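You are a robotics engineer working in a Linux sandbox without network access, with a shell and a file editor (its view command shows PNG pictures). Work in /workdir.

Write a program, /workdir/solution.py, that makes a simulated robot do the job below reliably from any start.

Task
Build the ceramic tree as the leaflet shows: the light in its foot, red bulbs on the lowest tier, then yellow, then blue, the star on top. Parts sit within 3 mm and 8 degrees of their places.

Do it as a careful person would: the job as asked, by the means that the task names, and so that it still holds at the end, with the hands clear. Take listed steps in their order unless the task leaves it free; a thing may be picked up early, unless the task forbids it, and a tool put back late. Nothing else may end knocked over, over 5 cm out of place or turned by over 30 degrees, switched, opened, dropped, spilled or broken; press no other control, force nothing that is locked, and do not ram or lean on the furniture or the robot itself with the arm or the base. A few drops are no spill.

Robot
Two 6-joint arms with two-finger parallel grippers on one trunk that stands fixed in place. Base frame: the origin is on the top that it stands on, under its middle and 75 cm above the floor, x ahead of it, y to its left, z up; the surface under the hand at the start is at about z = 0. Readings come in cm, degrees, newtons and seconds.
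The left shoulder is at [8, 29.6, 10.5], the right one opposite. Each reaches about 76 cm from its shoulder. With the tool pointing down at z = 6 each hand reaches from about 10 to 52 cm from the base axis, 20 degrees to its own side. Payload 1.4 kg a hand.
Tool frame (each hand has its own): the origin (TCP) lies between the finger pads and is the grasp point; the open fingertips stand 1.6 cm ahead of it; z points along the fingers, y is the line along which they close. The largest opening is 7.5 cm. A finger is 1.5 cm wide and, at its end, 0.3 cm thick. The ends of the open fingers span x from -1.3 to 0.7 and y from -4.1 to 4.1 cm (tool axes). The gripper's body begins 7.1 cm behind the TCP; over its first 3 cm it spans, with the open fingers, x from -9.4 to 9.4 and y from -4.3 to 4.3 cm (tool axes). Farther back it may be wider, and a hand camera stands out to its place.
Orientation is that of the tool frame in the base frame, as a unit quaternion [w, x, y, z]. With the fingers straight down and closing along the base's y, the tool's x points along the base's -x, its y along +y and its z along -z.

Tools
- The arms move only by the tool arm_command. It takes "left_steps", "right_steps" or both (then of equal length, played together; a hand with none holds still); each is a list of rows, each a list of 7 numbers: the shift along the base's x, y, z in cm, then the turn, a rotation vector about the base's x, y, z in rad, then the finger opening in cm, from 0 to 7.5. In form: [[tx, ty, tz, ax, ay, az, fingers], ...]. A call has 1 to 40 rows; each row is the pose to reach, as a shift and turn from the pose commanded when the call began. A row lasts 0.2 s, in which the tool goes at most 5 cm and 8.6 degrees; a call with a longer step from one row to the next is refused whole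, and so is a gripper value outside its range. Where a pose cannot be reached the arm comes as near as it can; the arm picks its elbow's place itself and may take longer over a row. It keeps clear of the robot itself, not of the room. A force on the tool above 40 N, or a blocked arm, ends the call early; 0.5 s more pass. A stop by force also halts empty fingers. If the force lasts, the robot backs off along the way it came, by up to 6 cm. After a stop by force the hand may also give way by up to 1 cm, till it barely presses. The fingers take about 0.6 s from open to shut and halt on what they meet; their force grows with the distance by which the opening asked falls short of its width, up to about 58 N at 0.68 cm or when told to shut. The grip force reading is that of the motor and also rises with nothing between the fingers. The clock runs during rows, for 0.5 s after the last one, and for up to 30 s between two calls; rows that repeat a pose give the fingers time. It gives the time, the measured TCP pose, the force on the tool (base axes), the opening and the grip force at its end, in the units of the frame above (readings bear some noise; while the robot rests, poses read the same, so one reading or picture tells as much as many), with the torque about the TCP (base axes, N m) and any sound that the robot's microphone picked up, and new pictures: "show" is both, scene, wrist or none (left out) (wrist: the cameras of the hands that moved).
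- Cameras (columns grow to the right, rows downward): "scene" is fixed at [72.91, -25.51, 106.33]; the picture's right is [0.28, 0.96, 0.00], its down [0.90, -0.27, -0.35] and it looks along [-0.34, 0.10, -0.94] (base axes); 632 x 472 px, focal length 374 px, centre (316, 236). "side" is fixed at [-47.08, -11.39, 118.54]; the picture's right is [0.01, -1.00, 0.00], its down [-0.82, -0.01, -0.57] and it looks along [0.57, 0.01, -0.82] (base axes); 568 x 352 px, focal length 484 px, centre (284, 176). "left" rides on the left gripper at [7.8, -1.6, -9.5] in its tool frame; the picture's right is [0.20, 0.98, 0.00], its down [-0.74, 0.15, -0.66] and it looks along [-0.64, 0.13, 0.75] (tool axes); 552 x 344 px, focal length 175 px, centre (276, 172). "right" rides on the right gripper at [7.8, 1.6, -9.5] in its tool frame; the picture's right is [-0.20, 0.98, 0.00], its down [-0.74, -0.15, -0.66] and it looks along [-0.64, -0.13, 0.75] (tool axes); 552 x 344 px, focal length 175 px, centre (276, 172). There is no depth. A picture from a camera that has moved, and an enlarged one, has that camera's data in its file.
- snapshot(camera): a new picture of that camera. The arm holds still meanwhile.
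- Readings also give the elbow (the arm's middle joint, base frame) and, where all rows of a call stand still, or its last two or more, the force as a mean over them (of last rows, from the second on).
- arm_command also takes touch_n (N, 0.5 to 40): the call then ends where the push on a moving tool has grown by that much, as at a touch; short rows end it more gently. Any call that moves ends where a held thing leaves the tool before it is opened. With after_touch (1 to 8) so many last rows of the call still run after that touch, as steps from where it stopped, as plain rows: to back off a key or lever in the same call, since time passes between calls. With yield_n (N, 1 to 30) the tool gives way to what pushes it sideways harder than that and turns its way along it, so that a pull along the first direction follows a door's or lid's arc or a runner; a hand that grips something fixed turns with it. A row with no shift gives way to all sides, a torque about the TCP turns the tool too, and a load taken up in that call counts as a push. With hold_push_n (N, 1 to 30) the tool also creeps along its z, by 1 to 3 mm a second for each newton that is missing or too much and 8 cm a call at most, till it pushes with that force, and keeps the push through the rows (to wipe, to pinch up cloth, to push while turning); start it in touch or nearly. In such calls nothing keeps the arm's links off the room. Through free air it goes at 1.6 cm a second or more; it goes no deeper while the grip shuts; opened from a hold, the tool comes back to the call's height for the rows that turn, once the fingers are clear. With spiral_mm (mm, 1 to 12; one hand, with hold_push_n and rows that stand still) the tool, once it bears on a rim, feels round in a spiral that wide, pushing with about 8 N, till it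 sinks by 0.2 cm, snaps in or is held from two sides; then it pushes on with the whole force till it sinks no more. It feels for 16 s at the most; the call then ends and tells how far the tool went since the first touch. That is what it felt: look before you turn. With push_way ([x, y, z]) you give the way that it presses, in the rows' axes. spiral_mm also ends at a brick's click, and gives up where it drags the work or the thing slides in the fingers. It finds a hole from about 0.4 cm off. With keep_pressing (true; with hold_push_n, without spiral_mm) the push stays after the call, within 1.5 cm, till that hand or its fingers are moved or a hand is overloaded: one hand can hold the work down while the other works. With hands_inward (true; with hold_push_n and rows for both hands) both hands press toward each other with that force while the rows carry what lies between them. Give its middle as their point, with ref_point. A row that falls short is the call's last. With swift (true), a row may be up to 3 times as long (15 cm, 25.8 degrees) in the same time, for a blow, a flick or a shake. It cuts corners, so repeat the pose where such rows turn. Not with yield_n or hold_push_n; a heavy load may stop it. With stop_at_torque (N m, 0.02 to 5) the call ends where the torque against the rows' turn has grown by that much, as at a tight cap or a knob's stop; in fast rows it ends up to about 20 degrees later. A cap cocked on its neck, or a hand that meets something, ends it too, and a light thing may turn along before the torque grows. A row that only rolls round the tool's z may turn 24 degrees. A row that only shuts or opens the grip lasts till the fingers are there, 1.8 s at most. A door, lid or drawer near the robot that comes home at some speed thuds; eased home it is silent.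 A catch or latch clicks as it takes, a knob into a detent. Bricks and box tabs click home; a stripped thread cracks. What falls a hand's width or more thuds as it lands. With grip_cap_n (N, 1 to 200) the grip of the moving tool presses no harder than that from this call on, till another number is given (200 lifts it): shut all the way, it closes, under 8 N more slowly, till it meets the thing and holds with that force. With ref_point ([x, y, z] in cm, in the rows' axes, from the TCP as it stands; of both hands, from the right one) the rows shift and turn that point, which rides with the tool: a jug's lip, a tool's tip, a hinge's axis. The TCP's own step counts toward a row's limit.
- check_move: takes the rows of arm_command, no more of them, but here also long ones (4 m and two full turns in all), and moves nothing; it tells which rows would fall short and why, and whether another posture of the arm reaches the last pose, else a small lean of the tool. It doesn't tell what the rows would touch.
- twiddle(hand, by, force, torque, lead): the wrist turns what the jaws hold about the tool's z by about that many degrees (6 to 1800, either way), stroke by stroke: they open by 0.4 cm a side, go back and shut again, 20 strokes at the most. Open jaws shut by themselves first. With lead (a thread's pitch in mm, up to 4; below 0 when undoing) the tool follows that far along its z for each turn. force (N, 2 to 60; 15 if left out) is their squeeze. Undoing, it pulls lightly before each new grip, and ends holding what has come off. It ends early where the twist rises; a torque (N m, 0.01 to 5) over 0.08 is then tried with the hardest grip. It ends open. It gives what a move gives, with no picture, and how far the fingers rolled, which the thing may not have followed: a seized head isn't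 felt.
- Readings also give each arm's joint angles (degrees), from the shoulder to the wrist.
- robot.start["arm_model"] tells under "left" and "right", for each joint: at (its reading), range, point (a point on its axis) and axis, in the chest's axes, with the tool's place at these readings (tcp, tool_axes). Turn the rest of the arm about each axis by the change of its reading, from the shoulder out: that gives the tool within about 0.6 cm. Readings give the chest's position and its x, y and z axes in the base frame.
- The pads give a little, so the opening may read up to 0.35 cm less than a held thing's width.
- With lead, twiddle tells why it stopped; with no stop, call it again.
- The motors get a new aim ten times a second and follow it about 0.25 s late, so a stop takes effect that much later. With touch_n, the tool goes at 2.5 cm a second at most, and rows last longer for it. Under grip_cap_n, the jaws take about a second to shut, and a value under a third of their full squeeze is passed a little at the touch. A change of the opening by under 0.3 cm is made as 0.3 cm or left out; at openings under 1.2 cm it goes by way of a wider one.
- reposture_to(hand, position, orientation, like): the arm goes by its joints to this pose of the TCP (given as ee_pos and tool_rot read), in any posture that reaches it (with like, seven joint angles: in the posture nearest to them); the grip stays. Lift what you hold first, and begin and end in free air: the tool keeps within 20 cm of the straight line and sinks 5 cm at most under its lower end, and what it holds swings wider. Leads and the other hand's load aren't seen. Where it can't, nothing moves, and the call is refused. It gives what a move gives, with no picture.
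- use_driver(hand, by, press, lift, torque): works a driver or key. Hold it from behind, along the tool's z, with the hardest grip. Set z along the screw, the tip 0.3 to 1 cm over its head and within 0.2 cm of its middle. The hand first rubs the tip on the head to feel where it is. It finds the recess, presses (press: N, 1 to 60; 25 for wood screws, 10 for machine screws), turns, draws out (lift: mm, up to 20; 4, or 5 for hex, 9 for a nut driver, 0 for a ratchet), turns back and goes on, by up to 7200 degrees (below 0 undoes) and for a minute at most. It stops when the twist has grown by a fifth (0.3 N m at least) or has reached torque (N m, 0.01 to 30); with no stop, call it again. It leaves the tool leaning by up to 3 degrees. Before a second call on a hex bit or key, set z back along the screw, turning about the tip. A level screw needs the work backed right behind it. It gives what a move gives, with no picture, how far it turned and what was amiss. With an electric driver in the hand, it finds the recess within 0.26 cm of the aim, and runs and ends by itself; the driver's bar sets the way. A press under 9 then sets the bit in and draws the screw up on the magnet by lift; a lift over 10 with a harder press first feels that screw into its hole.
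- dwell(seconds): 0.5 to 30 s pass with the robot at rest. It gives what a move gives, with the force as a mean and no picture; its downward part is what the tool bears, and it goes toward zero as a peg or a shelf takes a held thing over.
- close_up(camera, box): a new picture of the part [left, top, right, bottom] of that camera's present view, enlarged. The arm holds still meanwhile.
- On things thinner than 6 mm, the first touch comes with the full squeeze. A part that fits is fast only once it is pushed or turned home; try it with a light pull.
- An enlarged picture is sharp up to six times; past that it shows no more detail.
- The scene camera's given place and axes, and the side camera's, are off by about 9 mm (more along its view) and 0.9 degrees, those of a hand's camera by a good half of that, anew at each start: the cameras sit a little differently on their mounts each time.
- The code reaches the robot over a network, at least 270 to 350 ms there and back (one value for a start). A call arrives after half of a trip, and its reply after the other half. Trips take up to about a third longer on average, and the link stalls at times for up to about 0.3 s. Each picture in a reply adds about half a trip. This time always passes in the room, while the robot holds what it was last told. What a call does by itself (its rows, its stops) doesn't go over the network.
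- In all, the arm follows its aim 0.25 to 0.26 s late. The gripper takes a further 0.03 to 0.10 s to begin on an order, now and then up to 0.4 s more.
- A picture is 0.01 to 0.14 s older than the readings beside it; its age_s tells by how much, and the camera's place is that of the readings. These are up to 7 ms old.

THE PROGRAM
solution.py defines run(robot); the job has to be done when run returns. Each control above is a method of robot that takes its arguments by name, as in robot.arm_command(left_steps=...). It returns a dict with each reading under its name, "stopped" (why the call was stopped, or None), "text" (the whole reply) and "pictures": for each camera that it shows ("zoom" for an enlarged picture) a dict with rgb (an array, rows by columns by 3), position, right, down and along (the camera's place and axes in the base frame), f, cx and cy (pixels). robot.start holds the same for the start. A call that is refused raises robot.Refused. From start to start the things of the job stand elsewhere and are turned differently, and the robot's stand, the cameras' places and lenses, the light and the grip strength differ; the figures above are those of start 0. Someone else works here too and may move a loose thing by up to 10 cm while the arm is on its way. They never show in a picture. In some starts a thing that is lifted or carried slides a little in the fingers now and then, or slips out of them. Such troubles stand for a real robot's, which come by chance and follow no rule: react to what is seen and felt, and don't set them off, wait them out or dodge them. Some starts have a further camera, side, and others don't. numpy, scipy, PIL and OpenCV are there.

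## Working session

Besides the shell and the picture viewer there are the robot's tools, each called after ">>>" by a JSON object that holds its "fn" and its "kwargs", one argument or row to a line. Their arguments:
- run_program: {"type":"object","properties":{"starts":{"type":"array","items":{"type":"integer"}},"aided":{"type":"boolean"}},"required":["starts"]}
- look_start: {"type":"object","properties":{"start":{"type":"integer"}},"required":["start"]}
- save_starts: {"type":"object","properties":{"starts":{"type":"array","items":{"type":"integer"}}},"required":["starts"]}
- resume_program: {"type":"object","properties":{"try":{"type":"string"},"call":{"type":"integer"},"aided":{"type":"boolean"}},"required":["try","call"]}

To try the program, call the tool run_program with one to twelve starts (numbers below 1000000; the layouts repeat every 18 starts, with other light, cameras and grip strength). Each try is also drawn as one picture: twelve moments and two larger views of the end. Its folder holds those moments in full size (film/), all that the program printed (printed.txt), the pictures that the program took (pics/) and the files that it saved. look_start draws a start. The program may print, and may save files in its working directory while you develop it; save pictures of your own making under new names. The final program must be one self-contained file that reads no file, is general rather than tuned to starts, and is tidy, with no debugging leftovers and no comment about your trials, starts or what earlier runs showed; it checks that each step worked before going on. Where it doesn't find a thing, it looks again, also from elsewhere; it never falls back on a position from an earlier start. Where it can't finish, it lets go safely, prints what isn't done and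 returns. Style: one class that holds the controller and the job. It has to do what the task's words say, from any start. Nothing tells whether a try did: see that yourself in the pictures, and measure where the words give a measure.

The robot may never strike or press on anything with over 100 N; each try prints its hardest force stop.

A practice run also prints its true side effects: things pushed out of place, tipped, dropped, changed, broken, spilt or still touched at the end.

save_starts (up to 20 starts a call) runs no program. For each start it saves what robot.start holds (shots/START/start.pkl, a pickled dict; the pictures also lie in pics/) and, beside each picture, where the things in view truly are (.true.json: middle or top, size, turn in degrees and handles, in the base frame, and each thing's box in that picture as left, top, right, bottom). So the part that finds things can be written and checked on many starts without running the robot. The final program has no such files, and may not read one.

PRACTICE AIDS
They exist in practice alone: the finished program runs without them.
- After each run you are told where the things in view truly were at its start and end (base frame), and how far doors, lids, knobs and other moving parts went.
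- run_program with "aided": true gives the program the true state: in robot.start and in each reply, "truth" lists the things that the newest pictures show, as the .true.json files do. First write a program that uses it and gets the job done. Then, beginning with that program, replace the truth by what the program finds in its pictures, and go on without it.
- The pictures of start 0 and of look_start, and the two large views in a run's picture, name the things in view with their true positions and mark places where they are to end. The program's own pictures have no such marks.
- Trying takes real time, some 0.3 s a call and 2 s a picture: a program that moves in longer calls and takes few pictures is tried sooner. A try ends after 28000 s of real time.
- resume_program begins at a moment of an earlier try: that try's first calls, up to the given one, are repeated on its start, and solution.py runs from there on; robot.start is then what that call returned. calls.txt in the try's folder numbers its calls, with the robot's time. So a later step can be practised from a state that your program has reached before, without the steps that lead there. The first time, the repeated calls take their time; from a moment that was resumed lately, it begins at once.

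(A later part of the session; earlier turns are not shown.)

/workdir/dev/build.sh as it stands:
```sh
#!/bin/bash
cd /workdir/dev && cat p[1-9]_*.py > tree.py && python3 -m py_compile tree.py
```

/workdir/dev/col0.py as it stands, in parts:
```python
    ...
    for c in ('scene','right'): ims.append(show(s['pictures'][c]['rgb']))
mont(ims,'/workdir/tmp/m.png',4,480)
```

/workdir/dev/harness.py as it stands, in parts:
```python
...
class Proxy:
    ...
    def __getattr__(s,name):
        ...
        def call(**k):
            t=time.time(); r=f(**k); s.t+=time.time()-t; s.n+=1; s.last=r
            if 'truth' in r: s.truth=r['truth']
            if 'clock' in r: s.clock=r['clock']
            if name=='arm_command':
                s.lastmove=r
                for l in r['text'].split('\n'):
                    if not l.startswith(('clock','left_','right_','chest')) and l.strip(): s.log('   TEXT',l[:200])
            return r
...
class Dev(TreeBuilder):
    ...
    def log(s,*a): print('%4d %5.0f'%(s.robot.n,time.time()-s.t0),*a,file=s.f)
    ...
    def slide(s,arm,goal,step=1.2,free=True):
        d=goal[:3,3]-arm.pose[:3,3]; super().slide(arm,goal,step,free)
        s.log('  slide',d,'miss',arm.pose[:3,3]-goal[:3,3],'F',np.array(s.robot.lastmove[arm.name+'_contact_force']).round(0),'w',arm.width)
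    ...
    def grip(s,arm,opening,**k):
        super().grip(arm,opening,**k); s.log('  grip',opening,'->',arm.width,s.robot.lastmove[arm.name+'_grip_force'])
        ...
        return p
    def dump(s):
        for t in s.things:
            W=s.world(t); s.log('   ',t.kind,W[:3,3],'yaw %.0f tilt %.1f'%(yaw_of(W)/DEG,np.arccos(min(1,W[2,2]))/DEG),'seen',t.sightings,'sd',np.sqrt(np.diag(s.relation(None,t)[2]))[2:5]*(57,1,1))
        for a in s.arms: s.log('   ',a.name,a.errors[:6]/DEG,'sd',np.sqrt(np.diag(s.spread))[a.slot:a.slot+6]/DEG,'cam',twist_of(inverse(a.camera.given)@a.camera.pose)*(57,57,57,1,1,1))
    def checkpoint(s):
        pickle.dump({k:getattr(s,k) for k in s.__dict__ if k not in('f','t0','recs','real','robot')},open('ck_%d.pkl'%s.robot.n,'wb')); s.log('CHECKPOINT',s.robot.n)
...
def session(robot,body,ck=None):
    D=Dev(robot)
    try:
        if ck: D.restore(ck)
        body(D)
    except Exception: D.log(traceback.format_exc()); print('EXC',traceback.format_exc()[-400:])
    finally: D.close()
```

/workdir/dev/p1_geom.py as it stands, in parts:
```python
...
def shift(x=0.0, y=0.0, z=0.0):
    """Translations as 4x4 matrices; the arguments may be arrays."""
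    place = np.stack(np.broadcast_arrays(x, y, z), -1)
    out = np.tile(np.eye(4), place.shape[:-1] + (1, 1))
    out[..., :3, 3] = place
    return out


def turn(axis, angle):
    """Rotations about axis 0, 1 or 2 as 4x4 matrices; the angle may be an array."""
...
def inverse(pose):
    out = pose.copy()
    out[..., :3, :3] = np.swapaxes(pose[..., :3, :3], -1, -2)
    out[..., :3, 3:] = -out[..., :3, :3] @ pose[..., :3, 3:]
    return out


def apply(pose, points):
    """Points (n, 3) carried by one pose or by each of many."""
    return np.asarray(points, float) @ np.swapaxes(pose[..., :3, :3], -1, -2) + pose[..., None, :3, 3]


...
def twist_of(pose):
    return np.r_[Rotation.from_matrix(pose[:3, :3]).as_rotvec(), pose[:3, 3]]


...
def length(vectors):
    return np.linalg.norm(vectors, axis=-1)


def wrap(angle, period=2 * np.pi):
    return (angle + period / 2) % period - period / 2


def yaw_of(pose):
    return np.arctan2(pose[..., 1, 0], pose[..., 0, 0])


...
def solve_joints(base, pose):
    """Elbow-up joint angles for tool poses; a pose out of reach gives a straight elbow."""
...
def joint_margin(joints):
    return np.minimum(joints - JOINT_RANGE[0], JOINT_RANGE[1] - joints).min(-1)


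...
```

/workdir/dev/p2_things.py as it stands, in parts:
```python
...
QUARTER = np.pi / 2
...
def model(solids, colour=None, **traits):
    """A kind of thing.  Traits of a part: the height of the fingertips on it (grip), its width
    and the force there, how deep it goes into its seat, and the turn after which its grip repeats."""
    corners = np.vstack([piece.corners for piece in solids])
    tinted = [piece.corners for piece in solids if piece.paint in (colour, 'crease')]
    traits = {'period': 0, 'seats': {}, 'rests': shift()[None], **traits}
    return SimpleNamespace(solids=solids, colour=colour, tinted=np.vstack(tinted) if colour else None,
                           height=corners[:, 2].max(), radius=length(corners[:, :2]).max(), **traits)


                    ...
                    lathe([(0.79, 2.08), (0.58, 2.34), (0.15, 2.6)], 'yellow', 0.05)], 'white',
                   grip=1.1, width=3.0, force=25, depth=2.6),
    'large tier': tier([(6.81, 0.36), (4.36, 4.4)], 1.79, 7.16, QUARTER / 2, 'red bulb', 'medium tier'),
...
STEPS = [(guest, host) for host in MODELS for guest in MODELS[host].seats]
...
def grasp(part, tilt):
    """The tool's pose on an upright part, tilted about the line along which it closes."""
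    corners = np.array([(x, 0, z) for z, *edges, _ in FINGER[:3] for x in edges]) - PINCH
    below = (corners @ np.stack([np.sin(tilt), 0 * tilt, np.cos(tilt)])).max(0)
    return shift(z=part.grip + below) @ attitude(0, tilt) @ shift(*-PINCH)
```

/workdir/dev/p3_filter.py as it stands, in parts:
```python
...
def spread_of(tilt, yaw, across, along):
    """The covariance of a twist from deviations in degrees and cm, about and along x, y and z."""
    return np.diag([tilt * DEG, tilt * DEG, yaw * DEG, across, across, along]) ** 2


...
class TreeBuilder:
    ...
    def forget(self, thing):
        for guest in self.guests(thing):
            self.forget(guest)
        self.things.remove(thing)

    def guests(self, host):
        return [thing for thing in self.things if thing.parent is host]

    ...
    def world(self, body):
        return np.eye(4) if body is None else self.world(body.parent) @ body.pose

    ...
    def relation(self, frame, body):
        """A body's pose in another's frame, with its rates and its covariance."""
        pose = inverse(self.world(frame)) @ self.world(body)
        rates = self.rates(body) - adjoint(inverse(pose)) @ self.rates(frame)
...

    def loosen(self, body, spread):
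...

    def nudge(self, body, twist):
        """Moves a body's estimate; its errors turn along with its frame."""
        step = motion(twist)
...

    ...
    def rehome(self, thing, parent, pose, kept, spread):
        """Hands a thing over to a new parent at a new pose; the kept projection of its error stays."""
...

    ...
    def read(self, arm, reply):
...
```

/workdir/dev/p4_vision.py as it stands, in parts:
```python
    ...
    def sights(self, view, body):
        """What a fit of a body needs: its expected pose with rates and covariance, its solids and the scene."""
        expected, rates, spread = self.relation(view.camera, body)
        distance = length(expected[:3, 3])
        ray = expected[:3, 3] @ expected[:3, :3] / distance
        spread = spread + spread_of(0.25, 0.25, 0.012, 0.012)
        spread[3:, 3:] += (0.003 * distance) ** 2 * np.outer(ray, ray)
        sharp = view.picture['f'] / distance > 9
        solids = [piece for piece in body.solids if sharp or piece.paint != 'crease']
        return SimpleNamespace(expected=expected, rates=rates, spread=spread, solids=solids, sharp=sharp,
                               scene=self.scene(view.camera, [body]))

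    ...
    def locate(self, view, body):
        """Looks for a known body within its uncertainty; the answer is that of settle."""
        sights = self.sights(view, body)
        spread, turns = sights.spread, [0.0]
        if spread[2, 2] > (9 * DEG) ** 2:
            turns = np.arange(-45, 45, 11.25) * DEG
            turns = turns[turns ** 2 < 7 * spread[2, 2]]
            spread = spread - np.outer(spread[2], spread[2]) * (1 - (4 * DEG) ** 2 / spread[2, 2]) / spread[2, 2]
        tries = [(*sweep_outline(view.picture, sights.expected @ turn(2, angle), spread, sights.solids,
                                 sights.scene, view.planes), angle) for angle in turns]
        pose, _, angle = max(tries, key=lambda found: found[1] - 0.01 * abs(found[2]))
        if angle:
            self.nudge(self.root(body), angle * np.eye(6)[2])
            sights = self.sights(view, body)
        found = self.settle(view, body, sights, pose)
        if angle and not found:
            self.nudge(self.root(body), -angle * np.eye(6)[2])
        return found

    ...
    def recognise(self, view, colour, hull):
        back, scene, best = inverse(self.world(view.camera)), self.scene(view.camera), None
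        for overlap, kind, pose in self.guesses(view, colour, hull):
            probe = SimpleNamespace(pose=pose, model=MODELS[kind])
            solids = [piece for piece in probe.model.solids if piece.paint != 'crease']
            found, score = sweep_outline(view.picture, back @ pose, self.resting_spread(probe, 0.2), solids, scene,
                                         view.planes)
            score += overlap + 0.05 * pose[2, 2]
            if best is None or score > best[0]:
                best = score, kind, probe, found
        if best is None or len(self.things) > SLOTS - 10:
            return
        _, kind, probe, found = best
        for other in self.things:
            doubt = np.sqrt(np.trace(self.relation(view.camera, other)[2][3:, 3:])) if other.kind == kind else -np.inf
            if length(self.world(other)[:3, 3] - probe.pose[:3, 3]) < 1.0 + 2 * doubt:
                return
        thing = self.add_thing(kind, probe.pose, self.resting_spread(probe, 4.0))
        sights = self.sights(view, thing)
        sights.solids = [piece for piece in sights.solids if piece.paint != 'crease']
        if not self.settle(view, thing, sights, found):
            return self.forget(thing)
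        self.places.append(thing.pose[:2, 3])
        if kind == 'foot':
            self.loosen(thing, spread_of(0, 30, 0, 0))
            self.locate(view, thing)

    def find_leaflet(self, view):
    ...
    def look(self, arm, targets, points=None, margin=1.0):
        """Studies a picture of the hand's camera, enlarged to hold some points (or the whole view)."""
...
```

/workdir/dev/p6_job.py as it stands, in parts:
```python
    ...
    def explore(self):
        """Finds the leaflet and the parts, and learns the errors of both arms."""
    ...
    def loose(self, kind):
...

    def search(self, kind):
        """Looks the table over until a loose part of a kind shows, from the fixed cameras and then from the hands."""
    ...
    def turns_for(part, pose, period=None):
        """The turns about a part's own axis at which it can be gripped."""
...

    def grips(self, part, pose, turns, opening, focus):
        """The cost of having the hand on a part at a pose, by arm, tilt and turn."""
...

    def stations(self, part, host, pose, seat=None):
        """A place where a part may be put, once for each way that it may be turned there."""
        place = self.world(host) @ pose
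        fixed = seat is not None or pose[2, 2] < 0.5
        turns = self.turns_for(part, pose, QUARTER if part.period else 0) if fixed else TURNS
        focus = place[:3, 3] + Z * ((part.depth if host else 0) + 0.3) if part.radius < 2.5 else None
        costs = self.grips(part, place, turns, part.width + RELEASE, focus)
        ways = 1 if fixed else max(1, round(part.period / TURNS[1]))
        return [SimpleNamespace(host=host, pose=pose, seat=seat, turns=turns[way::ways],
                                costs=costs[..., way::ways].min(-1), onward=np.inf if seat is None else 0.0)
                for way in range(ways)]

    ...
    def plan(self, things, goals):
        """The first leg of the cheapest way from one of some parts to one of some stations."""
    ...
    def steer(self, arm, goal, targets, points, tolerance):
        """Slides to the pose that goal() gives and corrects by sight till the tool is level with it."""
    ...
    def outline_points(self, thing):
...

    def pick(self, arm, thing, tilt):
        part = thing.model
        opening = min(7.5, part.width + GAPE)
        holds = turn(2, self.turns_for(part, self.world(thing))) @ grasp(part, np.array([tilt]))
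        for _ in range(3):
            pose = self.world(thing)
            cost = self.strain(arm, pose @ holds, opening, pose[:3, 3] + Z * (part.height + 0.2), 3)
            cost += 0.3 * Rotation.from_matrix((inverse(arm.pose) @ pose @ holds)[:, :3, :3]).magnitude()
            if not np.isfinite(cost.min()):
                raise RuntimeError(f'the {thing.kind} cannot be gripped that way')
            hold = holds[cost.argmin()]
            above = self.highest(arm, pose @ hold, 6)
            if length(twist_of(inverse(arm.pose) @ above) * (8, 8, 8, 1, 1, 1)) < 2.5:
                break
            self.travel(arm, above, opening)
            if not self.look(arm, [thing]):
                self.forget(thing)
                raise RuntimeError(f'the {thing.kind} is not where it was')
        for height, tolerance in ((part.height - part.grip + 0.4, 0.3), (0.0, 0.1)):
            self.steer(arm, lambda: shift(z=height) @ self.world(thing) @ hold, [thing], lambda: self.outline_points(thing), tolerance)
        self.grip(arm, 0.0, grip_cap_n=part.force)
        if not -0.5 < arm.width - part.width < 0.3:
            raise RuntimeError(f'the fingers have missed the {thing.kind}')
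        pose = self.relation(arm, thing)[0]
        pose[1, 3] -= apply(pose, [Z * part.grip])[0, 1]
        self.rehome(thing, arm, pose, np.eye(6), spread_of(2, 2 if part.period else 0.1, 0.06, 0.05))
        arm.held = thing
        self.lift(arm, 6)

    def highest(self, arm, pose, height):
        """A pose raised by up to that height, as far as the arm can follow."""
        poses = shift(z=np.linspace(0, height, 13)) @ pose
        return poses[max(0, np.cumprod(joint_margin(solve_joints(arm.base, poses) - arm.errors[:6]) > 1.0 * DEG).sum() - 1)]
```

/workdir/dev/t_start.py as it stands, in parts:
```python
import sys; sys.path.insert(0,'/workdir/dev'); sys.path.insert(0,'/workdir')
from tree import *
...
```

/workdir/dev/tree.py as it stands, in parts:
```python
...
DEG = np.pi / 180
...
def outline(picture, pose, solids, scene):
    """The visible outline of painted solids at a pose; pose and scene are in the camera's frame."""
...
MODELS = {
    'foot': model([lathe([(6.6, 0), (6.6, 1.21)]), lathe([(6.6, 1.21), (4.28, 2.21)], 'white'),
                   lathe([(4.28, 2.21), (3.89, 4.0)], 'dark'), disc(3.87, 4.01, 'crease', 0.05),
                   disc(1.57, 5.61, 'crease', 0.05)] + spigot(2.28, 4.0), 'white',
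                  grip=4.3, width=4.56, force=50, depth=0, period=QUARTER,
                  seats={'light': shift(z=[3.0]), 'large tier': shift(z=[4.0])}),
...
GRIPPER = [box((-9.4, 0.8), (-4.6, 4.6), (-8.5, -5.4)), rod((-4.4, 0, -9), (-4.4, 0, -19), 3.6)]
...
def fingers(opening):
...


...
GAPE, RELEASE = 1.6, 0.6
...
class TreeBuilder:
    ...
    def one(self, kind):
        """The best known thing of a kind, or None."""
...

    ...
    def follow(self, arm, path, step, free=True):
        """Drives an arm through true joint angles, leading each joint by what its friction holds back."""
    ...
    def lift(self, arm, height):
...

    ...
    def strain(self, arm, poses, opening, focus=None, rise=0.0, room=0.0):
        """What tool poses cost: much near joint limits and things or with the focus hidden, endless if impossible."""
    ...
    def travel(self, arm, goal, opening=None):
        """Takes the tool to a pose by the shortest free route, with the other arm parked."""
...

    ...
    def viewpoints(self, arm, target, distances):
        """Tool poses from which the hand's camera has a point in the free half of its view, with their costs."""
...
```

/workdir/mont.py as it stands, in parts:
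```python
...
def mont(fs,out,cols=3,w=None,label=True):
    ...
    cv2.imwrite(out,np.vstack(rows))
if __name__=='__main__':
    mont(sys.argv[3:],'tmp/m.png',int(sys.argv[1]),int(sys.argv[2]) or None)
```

```bash
cd /workdir && cut -c1-260 runs/009_start11/dbg.txt
```

```text
   1     3    TEXT left joints allow a turn about the tool's z of: [120.0, -120.0]
   1     3   route left [31.1 34.7 40.8] [ 11. -25.  75.  65.   0.   0.] miss [-0.17  0.26  0.16]
   2     7    TEXT right joints allow a turn about the tool's z of: [120.0, -120.0]
   2     7   route right [ 25.5 -46.6  40.6] [-41. -25.  75.  65.  -1.   0.] miss [-0.15 -0.13  0.02]
   3     9   pic scene f886 medium:0.97/0 !small:0.61/0 foot:0.92/0 foot:0.92/0 light:1.00/0 star:1.00/0 yellow:0.77/0 red:0.85/0 red:1.00/0 !red:0.43/0 board:1.00/7 0.4s +medium[ 59.  -25.7   0. ] +foot[ 40.3 -19.8   0. ] +light[ 51.9 -16.8   0. ] +star[20.5 
   4    10   pic scene f886 board:1.00/6 foot:0.92/1 medium:1.00/0 star:1.00/0 light:1.00/0 yellow:0.75/0 red:0.85/0 red:1.00/0 small:0.94/1 !red:0.50/0 0.3s +small[12.9  7.3  0. ]
   5    12   pic scene f886 board:1.00/5 foot:0.92/1 medium:0.98/0 light:1.00/0 red:0.92/0 red:1.00/0 !red:0.50/0 0.2s
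   6    13   pic scene f884 board:1.00/4 foot:0.90/1 small:0.95/0 star:1.00/0 yellow:0.83/0 red:0.92/0 red:1.00/0 !red:0.50/0 blue:0.64/0 0.2s +blue[ 1.9 -8.3 -0. ]
   7    15   pic scene f886 board:1.00/4 foot:0.92/1 medium:0.99/0 light:1.00/0 red:0.92/0 red:1.00/0 !red:0.50/0 0.2s
   8    17   pic scene f886 board:1.00/4 foot:0.92/1 small:0.91/0 star:1.00/0 yellow:0.75/0 red:0.92/0 red:1.00/0 blue:0.64/0 !red:0.50/0 0.2s
   9    18   pic scene f883 board:1.00/4 foot:0.92/1 medium:1.00/0 small:0.91/0 star:1.00/0 light:1.00/0 yellow:0.75/0 red:1.00/0 red:1.00/0 !red:0.50/0 0.2s
  10    19   pic side f1547 board:1.00/3 foot:0.67/5 medium:0.98/2 light:1.00/0 red:0.77/0 !large:0.59/0 0.2s
  11    21   pic side f1547 board:0.97/3 foot:0.92/0 small:0.94/0 light:1.00/0 red:1.00/0 yellow:0.85/0 blue:1.00/0 blue:1.00/0 0.2s +yellow[23.7 16.6 -0. ] +blue[33.  14.2 -0. ] +blue[28.4 19.2 -0. ]
  12    22   pic side f1551 board:0.99/2 foot:0.71/0 red:0.85/0 !blue:0.62/0 red:1.00/0 blue:0.85/0 0.2s +red[ 27.2 -38.1  -0. ] +blue[ 1.7 -7.8 -0. ] -blue[ 1.7 -7.9 -0. ]
  13    23   pic side f1547 small:0.98/0 yellow:0.67/0 0.1s
  14    24   pic side f1551  0.0s
  15    25   pic side f1551 small:0.92/0 !blue:0.62/0 blue:0.69/0 0.1s +blue[ 1.8 -7.8 -0. ] -blue[ 1.8 -7.8 -0. ]
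  16    27   pic side f1547 !foot:0.40/0 medium:0.97/0 red:0.85/0 red:1.00/0 !large:0.56/0 0.1s
  17    28   pic side f1551 board:0.98/1 foot:0.68/0 medium:1.00/0 light:1.00/0 red:0.92/0 blue:1.00/0 0.2s
  18    29   pic side f1547  0.0s
  19    33    TEXT left joints allow a turn about the tool's z of: [100.0, -160.0]
  19    33   route left [13.1 12.4 17.8] [-64. -28. 114.  72.  11.  24.] miss [-0.03 -0.08 -0.1 ]
  21    36   pic left f174 board:0.95/1 !foot:0.24/1 small:0.99/6 star:0.90/0 !light:0.29/0 !yellow:0.17/0 red:0.71/0 !red:0.36/0 yellow:1.00/0 blue:0.87/1 tip:0.77/0 yellow:0.83/0 yellow:0.82/0 0.3s +tip[36.7  4.1  0. ] +yellow[33.   8.8 -0. ] +yellow[27.4  2
  22    39    TEXT left joints allow a turn about the tool's z of: [160.0, -70.0]
  22    39   route left [ 31.6 -17.5  15.6] [-70.  39.  54.  53. -39. -43.] miss [ 0.07 -0.03  0.23]
  24    41   pic left f174 foot:0.90/6 medium:0.70/1 tip:0.84/2 light:0.85/0 red:0.94/0 !medium:0.38/1 yellow:0.93/0 0.2s +yellow[ 49.2 -41.   -0. ]
  25    46    TEXT left joints allow a turn about the tool's z of: [50.0, -200.0]
  25    46   route left [16.4 11.2 17.7] [-54. -17. 107.  80.  22.  64.] miss [ 0.05  0.01 -0.25]
  27    49   pic left f174 board:1.00/2 foot:0.86/17 medium:0.63/2 small:0.99/6 tip:0.73/0 star:0.84/0 light:0.93/0 red:0.92/0 red:1.00/0 red:0.93/0 blue:0.71/0 yellow:0.69/0 yellow:0.75/0 yellow:0.86/0 large:0.68/1 red:0.93/0 blue:0.73/0 0.4s +large[ 58.5 -48
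  28    55    TEXT left joints allow a turn about the tool's z of: [130.0, -120.0]
  28    55   route left [31.2 34.3 40.7] [  9. -26.  75.  65.  -1.  -0.] miss [-0.08 -0.18  0.08]
  29    59    TEXT right joints allow a turn about the tool's z of: [120.0, -120.0]
  29    59   route right [ 36.3 -21.6  18.4] [15. -3. 95. 63.  0.  0.] miss [ 0.12  0.2  -0.02]
  31    61   pic right f174 large:0.77/1 foot:0.90/6 medium:0.78/0 tip:0.77/1 light:1.00/0 red:0.75/0 yellow:0.75/0 0.2s
  32    65    TEXT right joints allow a turn about the tool's z of: [180.0, -60.0]
  32    65   route right [17.4  3.8 17.4] [ 67.  11.  81.  72. -20. -50.] miss [-0.   -0.11  0.01]
  34    68   pic right f174 small:0.98/18 yellow:0.83/0 blue:0.69/1 blue:1.00/0 yellow:0.67/0 !light:0.21/0 !light:0.00/0 0.2s
  35    71    TEXT right joints allow a turn about the tool's z of: [120.0, -130.0]
  36    74    TEXT right joints allow a turn about the tool's z of: [50.0, -190.0]
  36    74   route right [ 35.8 -18.7  17.7] [26.  7. 85. 80. 23. 69.] miss [-0.01  0.17 -0.14]
  38    77   pic right f174 large:0.75/0 foot:0.88/2 medium:0.82/1 light:0.94/0 !red:0.46/0 red:0.83/0 yellow:0.70/0 red:0.75/0 !blue:0.00/0 !red:0.54/0 blue:0.80/0 0.2s +blue[ 22.4 -28.9  -0. ] -red[ 45.1 -11.5   0. ] -blue[ 22.4 -35.9   0.6]
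  38    77     leaflet [50.83 -3.7   0.29] yaw 43 tilt 0.8 seen 0 sd [1.5  0.64 0.46]
  38    77     medium tier [ 58.5  -27.78  -0.  ] yaw 45 tilt 0.1 seen 11 sd [0.22 0.22 0.12]
  38    77     foot [ 39.97 -21.17   0.01] yaw -23 tilt 0.2 seen 14 sd [0.54 0.1  0.17]
  38    77     light [ 51.7 -18.6   0. ] yaw -0 tilt 0.0 seen 11 sd [0.1  0.13 0.18]
  38    77     star [20.81 -1.39  0.77] yaw 45 tilt 1.0 seen 6 sd [0.72 0.12 0.1 ]
  38    77     red bulb [ 22.85 -20.34   0.  ] yaw 0 tilt 0.8 seen 10 sd [0.1  0.13 0.12]
  38    77     board [20.72 -1.36  0.01] yaw -46 tilt 0.3 seen 12 sd [0.2  0.1  0.12]
  38    77     small tier [13.66  7.07 -0.02] yaw 20 tilt 0.1 seen 9 sd [0.21 0.11 0.1 ]
  38    77     yellow bulb [24.62 16.06  0.  ] yaw -0 tilt 0.3 seen 3 sd [0.1  0.12 0.12]
  38    77     blue bulb [33.76 13.43  0.  ] yaw -0 tilt 0.5 seen 3 sd [0.1  0.12 0.14]
  38    77     blue bulb [29.35 18.6   0.  ] yaw -0 tilt 0.2 seen 1 sd [0.1  0.13 0.13]
  38    77     red bulb [ 27.03 -38.76   0.  ] yaw -0 tilt 0.3 seen 3 sd [0.1  0.17 0.13]
  38    77     blue bulb [ 2.13 -8.03  0.  ] yaw -0 tilt 0.1 seen 1 sd [0.1  0.13 0.1 ]
  38    77     tip [36.64  3.06 -0.01] yaw -0 tilt 0.0 seen 3 sd [0.1  0.11 0.15]
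  38    77     yellow bulb [32.96  7.88  0.  ] yaw -0 tilt 0.3 seen 2 sd [0.1  0.11 0.14]
  38    77     yellow bulb [27.34  1.87  0.  ] yaw 0 tilt 0.0 seen 1 sd [0.1  0.11 0.15]
  38    77     yellow bulb [ 48.33 -42.07   0.  ] yaw -0 tilt 0.2 seen 3 sd [0.1  0.19 0.21]
  38    77     large tier [ 57.44 -49.97  -0.  ] yaw 34 tilt 0.0 seen 2 sd [0.69 0.26 0.19]
  38    77     red bulb [ 31.13 -27.77   0.  ] yaw 0 tilt 0.1 seen 1 sd [0.1  0.15 0.17]
  38    77     blue bulb [ 22.38 -28.94  -0.  ] yaw -0 tilt 0.1 seen 0 sd [0.1  0.16 0.17]
  38    77     left [-0.69  0.19 -0.22 -1.72 -0.97  2.  ] sd [0.22 0.26 0.26 0.23 0.18 0.29] cam [ 0.14  0.36  0.63 -0.17 -0.28 -0.42]
  38    77     right [-0.86  0.62 -0.13 -0.83  0.74  4.14] sd [0.25 0.35 0.41 0.27 0.22 0.27] cam [ 0.12  0.34  0.2   1.04  0.27 -0.57]
  38    77 CHECKPOINT 38
  38    77 END robot time 72 clock 59
```

```bash
cd /workdir && ls runs/009_start11/pics | head -8; head -5 runs/009_start11/calls.txt | cut -c1-150; cat > dev/ov.py <<'E'
"""overlay: ov.py run cols width n..."""
import sys; sys.path.insert(0,'/workdir/dev'); sys.path.insert(0,'/workdir')
from tree import *
import pickle,glob,json,os
from mont import mont
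def rundir(r): return glob.glob('/workdir/runs/%03d_*'%int(r))[0]
def load(r):
    d=rundir(r); R=pickle.load(open(d+'/recs.pkl','rb')); files=sorted(glob.glob(d+'/pics/*.png'),key=lambda f:(int(os.path.basename(f).split('_')[0]),f))
    files=[f for f in files if not os.path.basename(f).startswith('000')]
    files=files[len(files)-len(R):] if len(files)>len(R) else files
    for rec,f in zip(R,files): rec['file']=f
    return {rec['n']:rec for rec in R}
def picture(rec): return dict(rec['pic'],rgb=cv2.imread(rec['file'])[...,::-1].copy())
def draw(rec,S=2,plain=False):
    p=picture(rec); im=cv2.resize(p['rgb'][...,::-1],None,fx=S,fy=S,interpolation=cv2.INTER_CUBIC)
    for kind,slot,pose,ok,share,*_ in ([] if plain else rec['fits']):
        solids=MODELS[kind].solids if kind!='hand' else fingers(rec['arms'][rec['cam']=='right'][2])+GRIPPER
        for u in outline(p,pose,solids,[]).pixels: cv2.circle(im,tuple(int(v) for v in (u*S-.5)*16),16,(255,255,0) if ok else (255,0,255),-1,cv2.LINE_AA,4)
    cv2.putText(im,str(rec['n']),(4,26),0,1,(255,255,255),2); return im
if __name__=='__main__':
    R=load(sys.argv[1]); mont([draw(R[abs(int(n))],plain=int(n)<0) for n in sys.argv[4:]],'/workdir/tmp/m.png',int(sys.argv[2]),int(sys.argv[3]))
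E
python3 dev/ov.py 9 2 900 20 21 27 31
```

```text
000_left.json
000_left.png
000_right.json
000_right.png
000_scene.json
000_scene.png
000_side.json
000_side.png
1 3.2 s arm_command
2 7.0 s arm_command
3 7.3 s close_up
4 8.2 s close_up
5 9.1 s close_up
```

View /workdir/tmp/m.png

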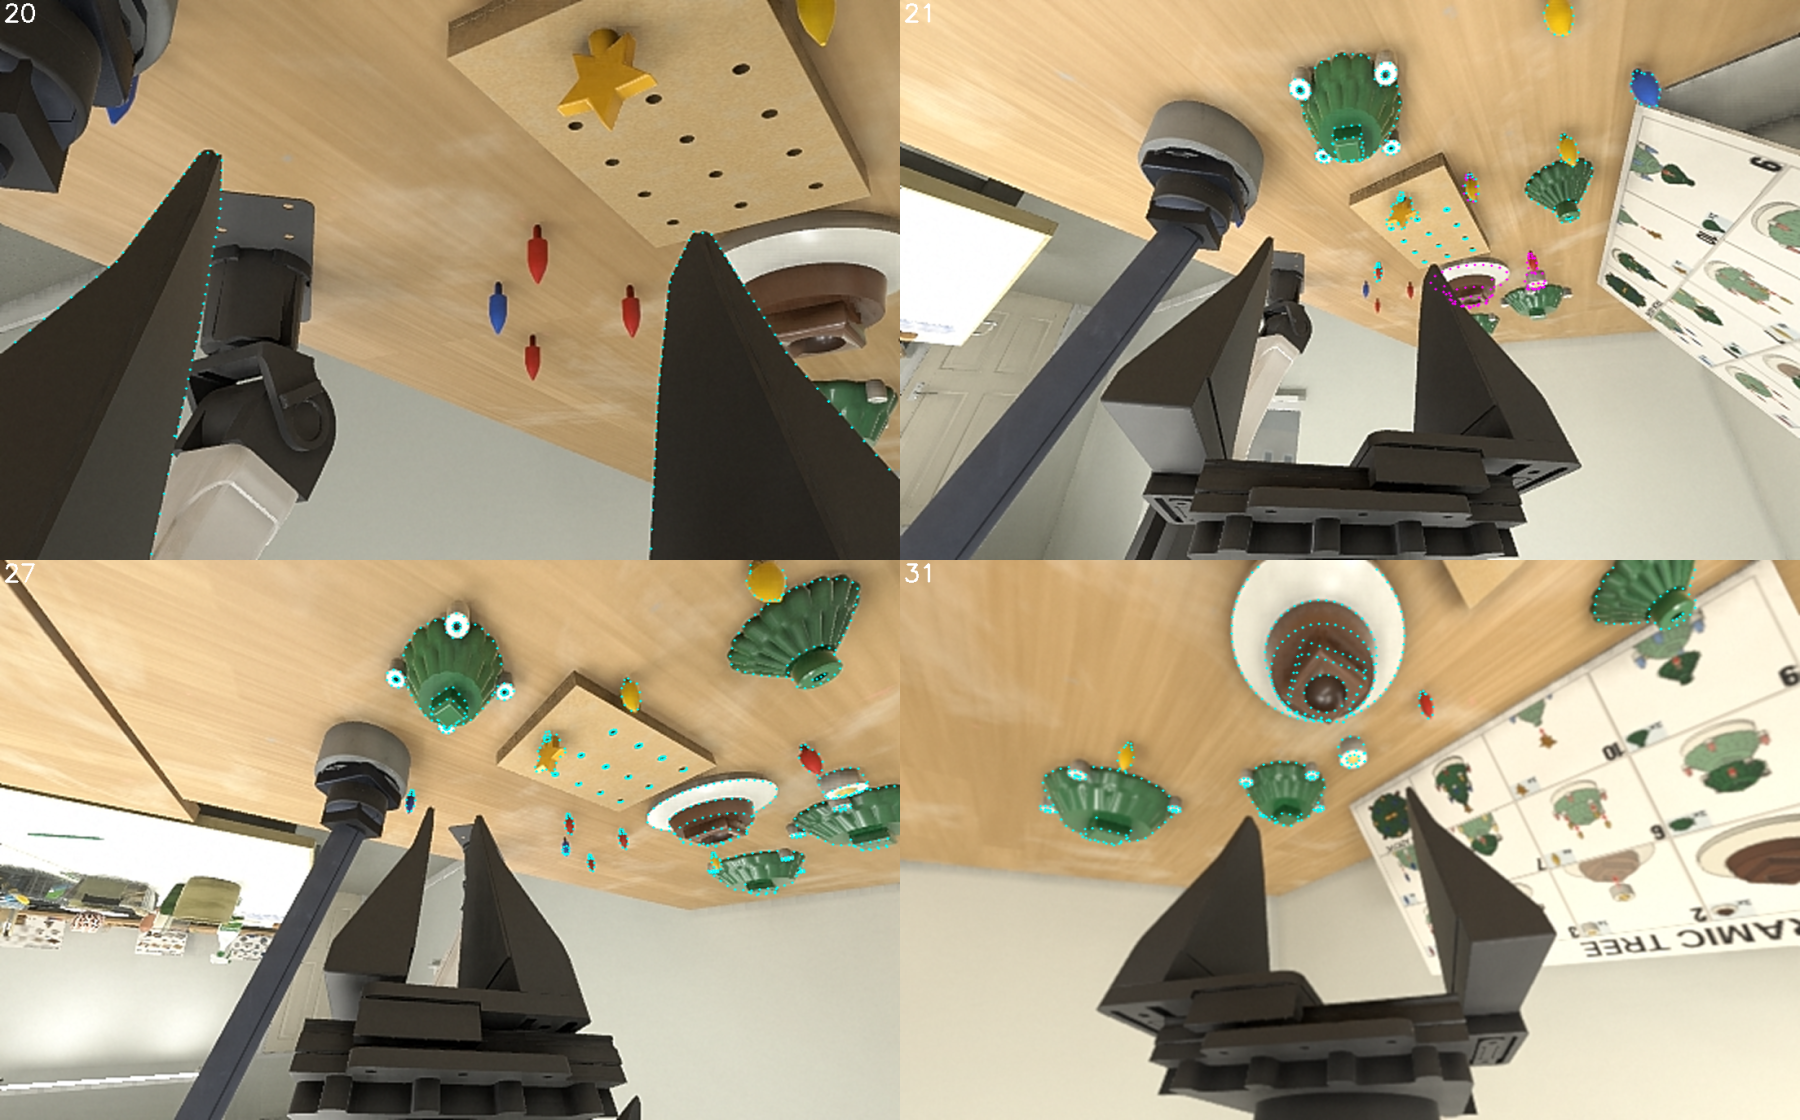

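```bash
cd /workdir && python3 - <<'E'
s=open('dev/p4_vision.py').read()
s=s.replace("sharp = view.picture['f'] / distance > 9","sharp = view.picture['f'] / distance > 15")
s=s.replace("        if spread[2, 2] > (9 * DEG) ** 2:\n            turns = np.arange(-45, 45, 11.25) * DEG\n            turns = turns[turns ** 2 < 7 * spread[2, 2]]\n","        if spread[2, 2] > (9 * DEG) ** 2:\n            turns = np.arange(-45, 45, 11.25) * DEG\n            turns = turns[turns ** 2 < 7 * spread[2, 2]] if sights.sharp or body.kind != 'foot' else [0.0]\n")
s=s.replace("""            self.loosen(thing, spread_of(0, 30, 0, 0))
            self.locate(view, thing)
""","""            self.loosen(thing, spread_of(0, 30, 0, 0))
""")
open('dev/p4_vision.py','w').write(s)
s=open('dev/p2_things.py').read()
s=s.replace("traits = {'period': 0,","traits = {'period': 0, 'drop': 0.0,")
s=s.replace("grip=1.1, width=3.0, force=25, depth=2.6)","grip=1.1, width=3.0, force=25, depth=2.6, drop=1.7)")
open('dev/p2_things.py','w').write(s)
s=open('dev/p6_job.py').read()
s=s.replace("        costs = self.grips(part, place, turns, part.width + RELEASE, focus)","        costs = self.grips(part, shift(z=part.drop if host else 0) @ place, turns, part.width + RELEASE, focus)")
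old=s[s.index("    def pick(self"):]
new='''    def pick(self, arm, thing, tilt):
        part, opening = thing.model, min(7.5, thing.model.width + GAPE)
        hold = grasp(part, np.array([tilt]))[0]
        for _ in range(3):
            pose = self.world(thing)
            turns = self.turns_for(part, pose)
            poses = pose @ turn(2, turns) @ hold
            cost = self.strain(arm, poses, opening, pose[:3, 3] + Z * (part.height + 0.2), 3)
            cost += 0.3 * Rotation.from_matrix((inverse(arm.pose) @ poses)[:, :3, :3]).magnitude()
            if not np.isfinite(cost.min()):
                raise RuntimeError(f'the {thing.kind} cannot be gripped that way')
            self.nudge(thing, turns[cost.argmin()] * np.eye(6)[2])
            above = self.highest(arm, poses[cost.argmin()], 6)
            if length(twist_of(inverse(arm.pose) @ above) * (8, 8, 8, 1, 1, 1)) < 2.5:
                break
            self.travel(arm, above, opening)
            if not self.look(arm, [thing]):
                self.forget(thing)
                raise RuntimeError(f'the {thing.kind} is not where it was')
        for height, tolerance in ((part.height - part.grip + 0.4, 0.3), (0.0, 0.1)):
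            self.steer(arm, lambda: shift(z=height) @ self.world(thing) @ hold, [thing],
                       lambda: self.outline_points(thing), tolerance)
        self.grip(arm, 0.0, grip_cap_n=part.force)
        if not -0.5 < arm.width - part.width < 0.3:
            raise RuntimeError(f'the fingers have missed the {thing.kind}')
        pose = self.relation(arm, thing)[0]
        pose[1, 3] -= apply(pose, [Z * part.grip])[0, 1]
        self.rehome(thing, arm, pose, np.eye(6), spread_of(2, 2 if part.period else 0.1, 0.06, 0.05))
        arm.held = thing
        self.lift(arm, 6)
        self.look(arm, [thing], self.outline_points(thing))

    def put(self, arm, station):
        thing, part, host = arm.held, arm.held.model, station.host
        depth, drop = (part.depth, part.drop) if host else (0.0, 0.0)

        def tool_at(height, angle):
            return shift(z=height) @ self.world(host) @ station.pose @ turn(2, angle) @ inverse(thing.pose)

        def points():
            seat = apply(self.world(host) @ station.pose, [Z * depth])
            return np.vstack([self.outline_points(thing), seat + (3, 3, 0), seat - (3, 3, 0), seat + (3, -3, 0), seat - (3, -3, 0)])

        focus = (self.world(host) @ station.pose)[:3, 3] + Z * (depth + 0.3) if part.radius < 2.5 else None
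        cost = self.strain(arm, tool_at(drop, station.turns), part.width + RELEASE, focus, depth + 2)
        if not np.isfinite(cost.min()):
            raise RuntimeError(f'the {thing.kind} cannot be put down as it is held')
        angle = station.turns[cost.argmin()]
        targets = [host, thing] if host else [thing]
        if host and part.radius > 2.5:
            asides = np.array([tool_at(depth + 4, angle) @ shift(y=side * (part.radius + 5)) for side in (-1, 1)])
            self.travel(arm, asides[self.strain(arm, asides, part.width).argmin()])
            self.look(arm, targets)
            targets = [thing]
        self.travel(arm, self.highest(arm, tool_at(depth, angle), 4))
        if not self.look(arm, targets):
            raise RuntimeError(f'the place for the {thing.kind} is not to be seen')
        self.steer(arm, lambda: tool_at(depth + 0.35, angle), targets, points, 0.06)
        self.probe(arm, station, 'aligned')
        for height in (depth - 0.45, drop + 0.03) if depth else (0.0,):
            self.slide(arm, tool_at(height, angle), 0.3, free=False)
            self.look(arm, targets, points())
            self.probe(arm, station, 'down')
        self.grip(arm, part.width + RELEASE)
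        arm.held, thing.seat = None, station.seat
        self.rehome(thing, host, station.pose @ turn(2, angle), np.zeros((6, 6)), spread_of(3, 3 if part.period else 0.1, 0.15, 0.3))
        self.lift(arm, part.height - part.grip + drop + 2)
        self.look(arm, [thing], self.outline_points(thing), 2)
        self.probe(None, station, 'released', thing)

    def highest(self, arm, pose, height):
        """A pose raised by up to that height, as far as the arm can follow."""
        poses = shift(z=np.linspace(0, height, 13)) @ pose
        return poses[max(0, np.cumprod(joint_margin(solve_joints(arm.base, poses) - arm.errors[:6]) > 1.0 * DEG).sum() - 1)]

    def mount(self, kind, host_kind):
        """One leg toward filling the seats of a step; False once they are full."""
        host = self.one(host_kind)
        taken = [guest.seat for guest in self.guests(host) if guest.kind == kind]
        seats = [(seat, pose) for seat, pose in enumerate(host.model.seats[kind]) if seat not in taken]
        if not seats:
            return False
        if not self.loose(kind):
            self.search(kind)
        goals = [goal for seat, pose in seats for goal in self.stations(MODELS[kind], host, pose, seat)]
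        leg = self.plan(self.loose(kind), goals)
        self.pick(leg.arm, leg.thing, leg.tilt)
        self.put(leg.arm, leg.station)
        return True

    def inspect(self, thing):
        """A close look at a thing with the hand that has the best view."""
        top = self.world(thing)[:3, 3] + Z * (thing.model.height + 0.2)
        arm, poses, cost = min(((arm, *self.viewpoints(arm, top, (20, 26, 34))) for arm in self.arms), key=lambda option: option[2].min())
        self.travel(arm, poses[cost.argmin()])
        return self.look(arm, [thing], self.outline_points(thing))
'''
s=s.replace(old,new); open('dev/p6_job.py','w').write(s)
s=open('dev/harness.py').read()
s=s.replace("if not l.startswith(('clock','left_','right_','chest'))","if not l.startswith(('clock','left_','right_','chest','left joints','right joints'))")
s=s.replace("    def dump(s):",'''    def probe(s,arm,station,tag,thing=None):
        thing=thing or arm.held; rel,_,S=s.relation(station.host,thing); rel=inverse(station.pose)@rel
        s.log('  REL',tag,rel[:3,3],'tilt',rel[:2,2]/DEG,'yaw %.1f'%(wrap(yaw_of(rel),QUARTER)/DEG),'sd',np.sqrt(np.diag(S))[3:],'host',s.world(station.host)[:3,3],'ht %.1f'%(np.arccos(min(1,s.world(station.host)[2,2]))/DEG))
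    def dump(s):''')
open('dev/harness.py','w').write(s)
E
cat > solution.py <<'E'
import sys; sys.path.insert(0,'/workdir/dev')
from harness import *
def body(D):
    D.explore(); D.inspect(D.one('foot')); D.dump()
    for kind,host in STEPS[:3]:
        while True:
            D.checkpoint()
            if not D.mount(kind,host): break
def run(robot): session(robot,body)
E
dev/build.sh
```

```text
(no output)
```

>>> {"fn": "run_program", "kwargs": {
  "starts": [11]
}}

```text
start 11: the program ran to its end; ended at 85 s after 57 calls; force stops 0; side effects: tree light is still touched; picture: runs/010_start11/film.png
truly, at the start (base frame, cm): tree foot middle [39.4, -21.0, 2.8], turned -44.0 degrees; battery light middle [50.9, -18.3, 1.3], turned 126.0 degrees; large tree tier middle [57.3, -49.7, 3.0], turned -55.0 degrees; red peg bulb middle [22.3, -20.3, 1.9], turned -162.0 degrees; red peg bulb middle [44.3, -11.3, 1.9], turned 123.0 degrees; red peg bulb middle [30.6, -27.5, 1.9], turned 172.0 degrees; medium tree tier middle [58.0, -27.4, 2.8], turned -44.0 degrees; yellow peg bulb middle [32.0, 7.7, 1.9], turned 66.0 degrees; yellow peg bulb middle [23.6, 15.8, 1.9], turned -140.0 degrees; yellow peg bulb middle [26.4, 1.8, 1.9], turned 21.0 degrees; small tree tier middle [12.9, 6.8, 2.6], turned -70.0 degrees; blue peg bulb middle [1.5, -8.4, 1.9], turned -85.0 degrees; blue peg bulb middle [28.2, 18.4, 1.9], turned -45.0 degrees; blue peg bulb middle [21.9, -29.1, 1.9], turned 56.0 degrees; blue peg bulb middle [32.7, 13.3, 1.9], turned 0.0 degrees; tree tip middle [35.8, 2.9, 2.6], turned 43.0 degrees
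truly, at the end (base frame, cm): tree foot middle [39.4, -21.0, 2.8], turned -44.0 degrees; battery light middle [39.5, -20.9, 10.8], turned 150.0 degrees; large tree tier middle [57.3, -49.7, 3.0], turned -55.0 degrees; red peg bulb middle [22.3, -20.3, 1.9], turned -162.0 degrees; red peg bulb middle [44.3, -11.3, 1.9], turned 123.0 degrees; red peg bulb middle [30.6, -27.5, 1.9], turned 172.0 degrees; red peg bulb middle [26.7, -38.6, 1.9], turned 120.0 degrees; medium tree tier middle [58.0, -27.4, 2.8], turned -44.0 degrees; yellow peg bulb middle [32.0, 7.7, 1.9], turned 66.0 degrees; yellow peg bulb middle [23.6, 15.8, 1.9], turned -140.0 degrees; yellow peg bulb middle [47.8, -41.6, 1.9], turned 105.0 degrees; yellow peg bulb middle [26.4, 1.8, 1.9], turned 21.0 degrees; small tree tier middle [12.9, 6.8, 2.6], turned -70.0 degrees; blue peg bulb middle [1.5, -8.4, 1.9], turned -85.0 degrees; blue peg bulb middle [28.2, 18.4, 1.9], turned -45.0 degrees; blue peg bulb middle [21.9, -29.1, 1.9], turned 56.0 degrees
EXC "solution.py", line 8, in body
    if not D.mount(kind,host): break
           ~~~~~~~^^^^^^^^^^^
  File "/workdir/dev/tree.py", line 1364, in mount
    self.put(leg.arm, leg.station)
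    ~~~~~~~~^^^^^^^^^^^^^^^^^^^^^^
  File "/workdir/dev/tree.py", line 1333, in put
    raise RuntimeError(f'the place for the {thing.kind} is not to be seen')
RuntimeError: the place for the light is not to be seen
```

```bash
cd /workdir && awk '$1>=38' runs/010_start11/dbg.txt | grep -v "seen" | cut -c1-220 | head -40; python3 dev/ov.py 10 3 620 40 42 46 52 55 57; wc -l dev/tree.py
```

```text
  38    75   pic right f174 large:0.67/1 foot:0.86/4 medium:0.78/0 light:1.00/0 red:0.69/0 !red:0.38/2 !blue:0.00/0 yellow:0.86/0 !red:0.14/0 !red:0.58/0 red:0.67/0 0.2s +red[ 45.2 -11.4  -0. ] -red[ 31.4 -27.3   0.6] -b
  39    78   route right [ 38.5 -23.   14.9] [ 12.   0. 100.  55.  -1.  -3.] miss [-0.06 -0.07  0.04]
  40    79   pic right f409 foot:0.76/5 medium:1.00/0 light:1.00/1 !red:0.61/4 red:1.00/0 0.1s +red[ 45.  -11.3  -0. ] -red[ 45.1 -11.5  -0. ]
  40    79     left [-0.73  0.67 -0.87 -1.02 -1.13  1.58] sd [0.22 0.29 0.31 0.26 0.19 0.3 ] cam [-0.06  0.2   0.5  -0.13 -0.32 -0.44]
  40    79     right [-0.49  0.66 -0.22 -0.87  0.58  4.24] sd [0.24 0.34 0.38 0.25 0.2  0.25] cam [ 0.08  0.3   0.16  1.04  0.26 -0.56]
  40    79 CHECKPOINT 40
  40    79 PLAN light [ 51.6 -18.4   0. ] right tilt 22 cost 4.3 -> foot 0 [ 39.9 -21.    3. ] 0.0s
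  41    82   route right [ 51.5 -18.6   8.7] [16. 35. 67. 58. 12. 29.] miss [ 0.04 -0.24  0.24]
  42    83   pic right f174 light:1.00/2 large:0.75/1 !foot:0.60/1 medium:0.99/1 yellow:0.62/0 0.1s
  43    84   slide [-0.25  0.32 -4.48] miss [-0.05 -0.04 -0.03] F [-0. -0.  0.] w 4.59
  44    86   pic right f699 light:0.98/4 medium:0.74/1 0.1s
  45    87   slide [-0.12  0.1  -1.85] miss [ 0.1  -0.01  0.05] F [ 0. -1.  0.] w 4.59
  46    88   pic right f699 light:0.85/1 !medium:0.53/0 0.1s
  47    89   slide [-0.18  0.03 -0.01] miss [-0.18  0.05 -0.44] F [ 3. -1.  1.] w 4.59
  48    90   pic right f699 light:0.86/1 !medium:0.47/0 0.0s
  49    91   slide [0.15 0.01 0.48] miss [-0.14 -0.07 -0.18] F [-0. -1. -1.] w 4.59
  50    93   pic right f699 light:0.87/0 !medium:0.52/0 0.1s
  51    94   slide [0.08 0.08 0.19] miss [ 0.01 -0.1  -0.1 ] F [0. 0. 1.] w 4.59
  52    95   pic right f699 light:0.85/7 !medium:0.44/0 0.1s
  53    97   grip 0.0 -> 2.88 21.8
  54   100   slide [0. 0. 6.] miss [-0.15 -0.05 -0.04] F [-1. -0. -2.] w 2.88
  55   101   pic right f699 light:0.71/0 medium:0.94/0 0.1s
  56   105   route right [ 39.9 -21.1  12.2] [15.  7. 99. 53.  1.  5.] miss [0.3  0.04 0.14]
  57   106   pic right f174 foot:0.87/1 !light:0.50/0 !light:0.41/0 large:0.81/0 medium:0.84/0 !tip:0.54/0 yellow:0.85/0 red:1.00/0 0.1s
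  57   106 Traceback (most recent call last):
  File "/workdir/dev/harness.py", line 78, in session
    body(D)
    ~~~~^^^
  File "solution.py", line 8, in body
    if not D.mount(kind,host): break
           ~~~~~~~^^^^^^^^^^^
  File "/workdir/dev/tree.py", line 1364, in mount
    self.put(leg.arm, leg.station)
    ~~~~~~~~^^^^^^^^^^^^^^^^^^^^^^
  File "/workdir/dev/tree.py", line 1333, in put
  57   106 END robot time 102 clock 84
1372 dev/tree.py
```

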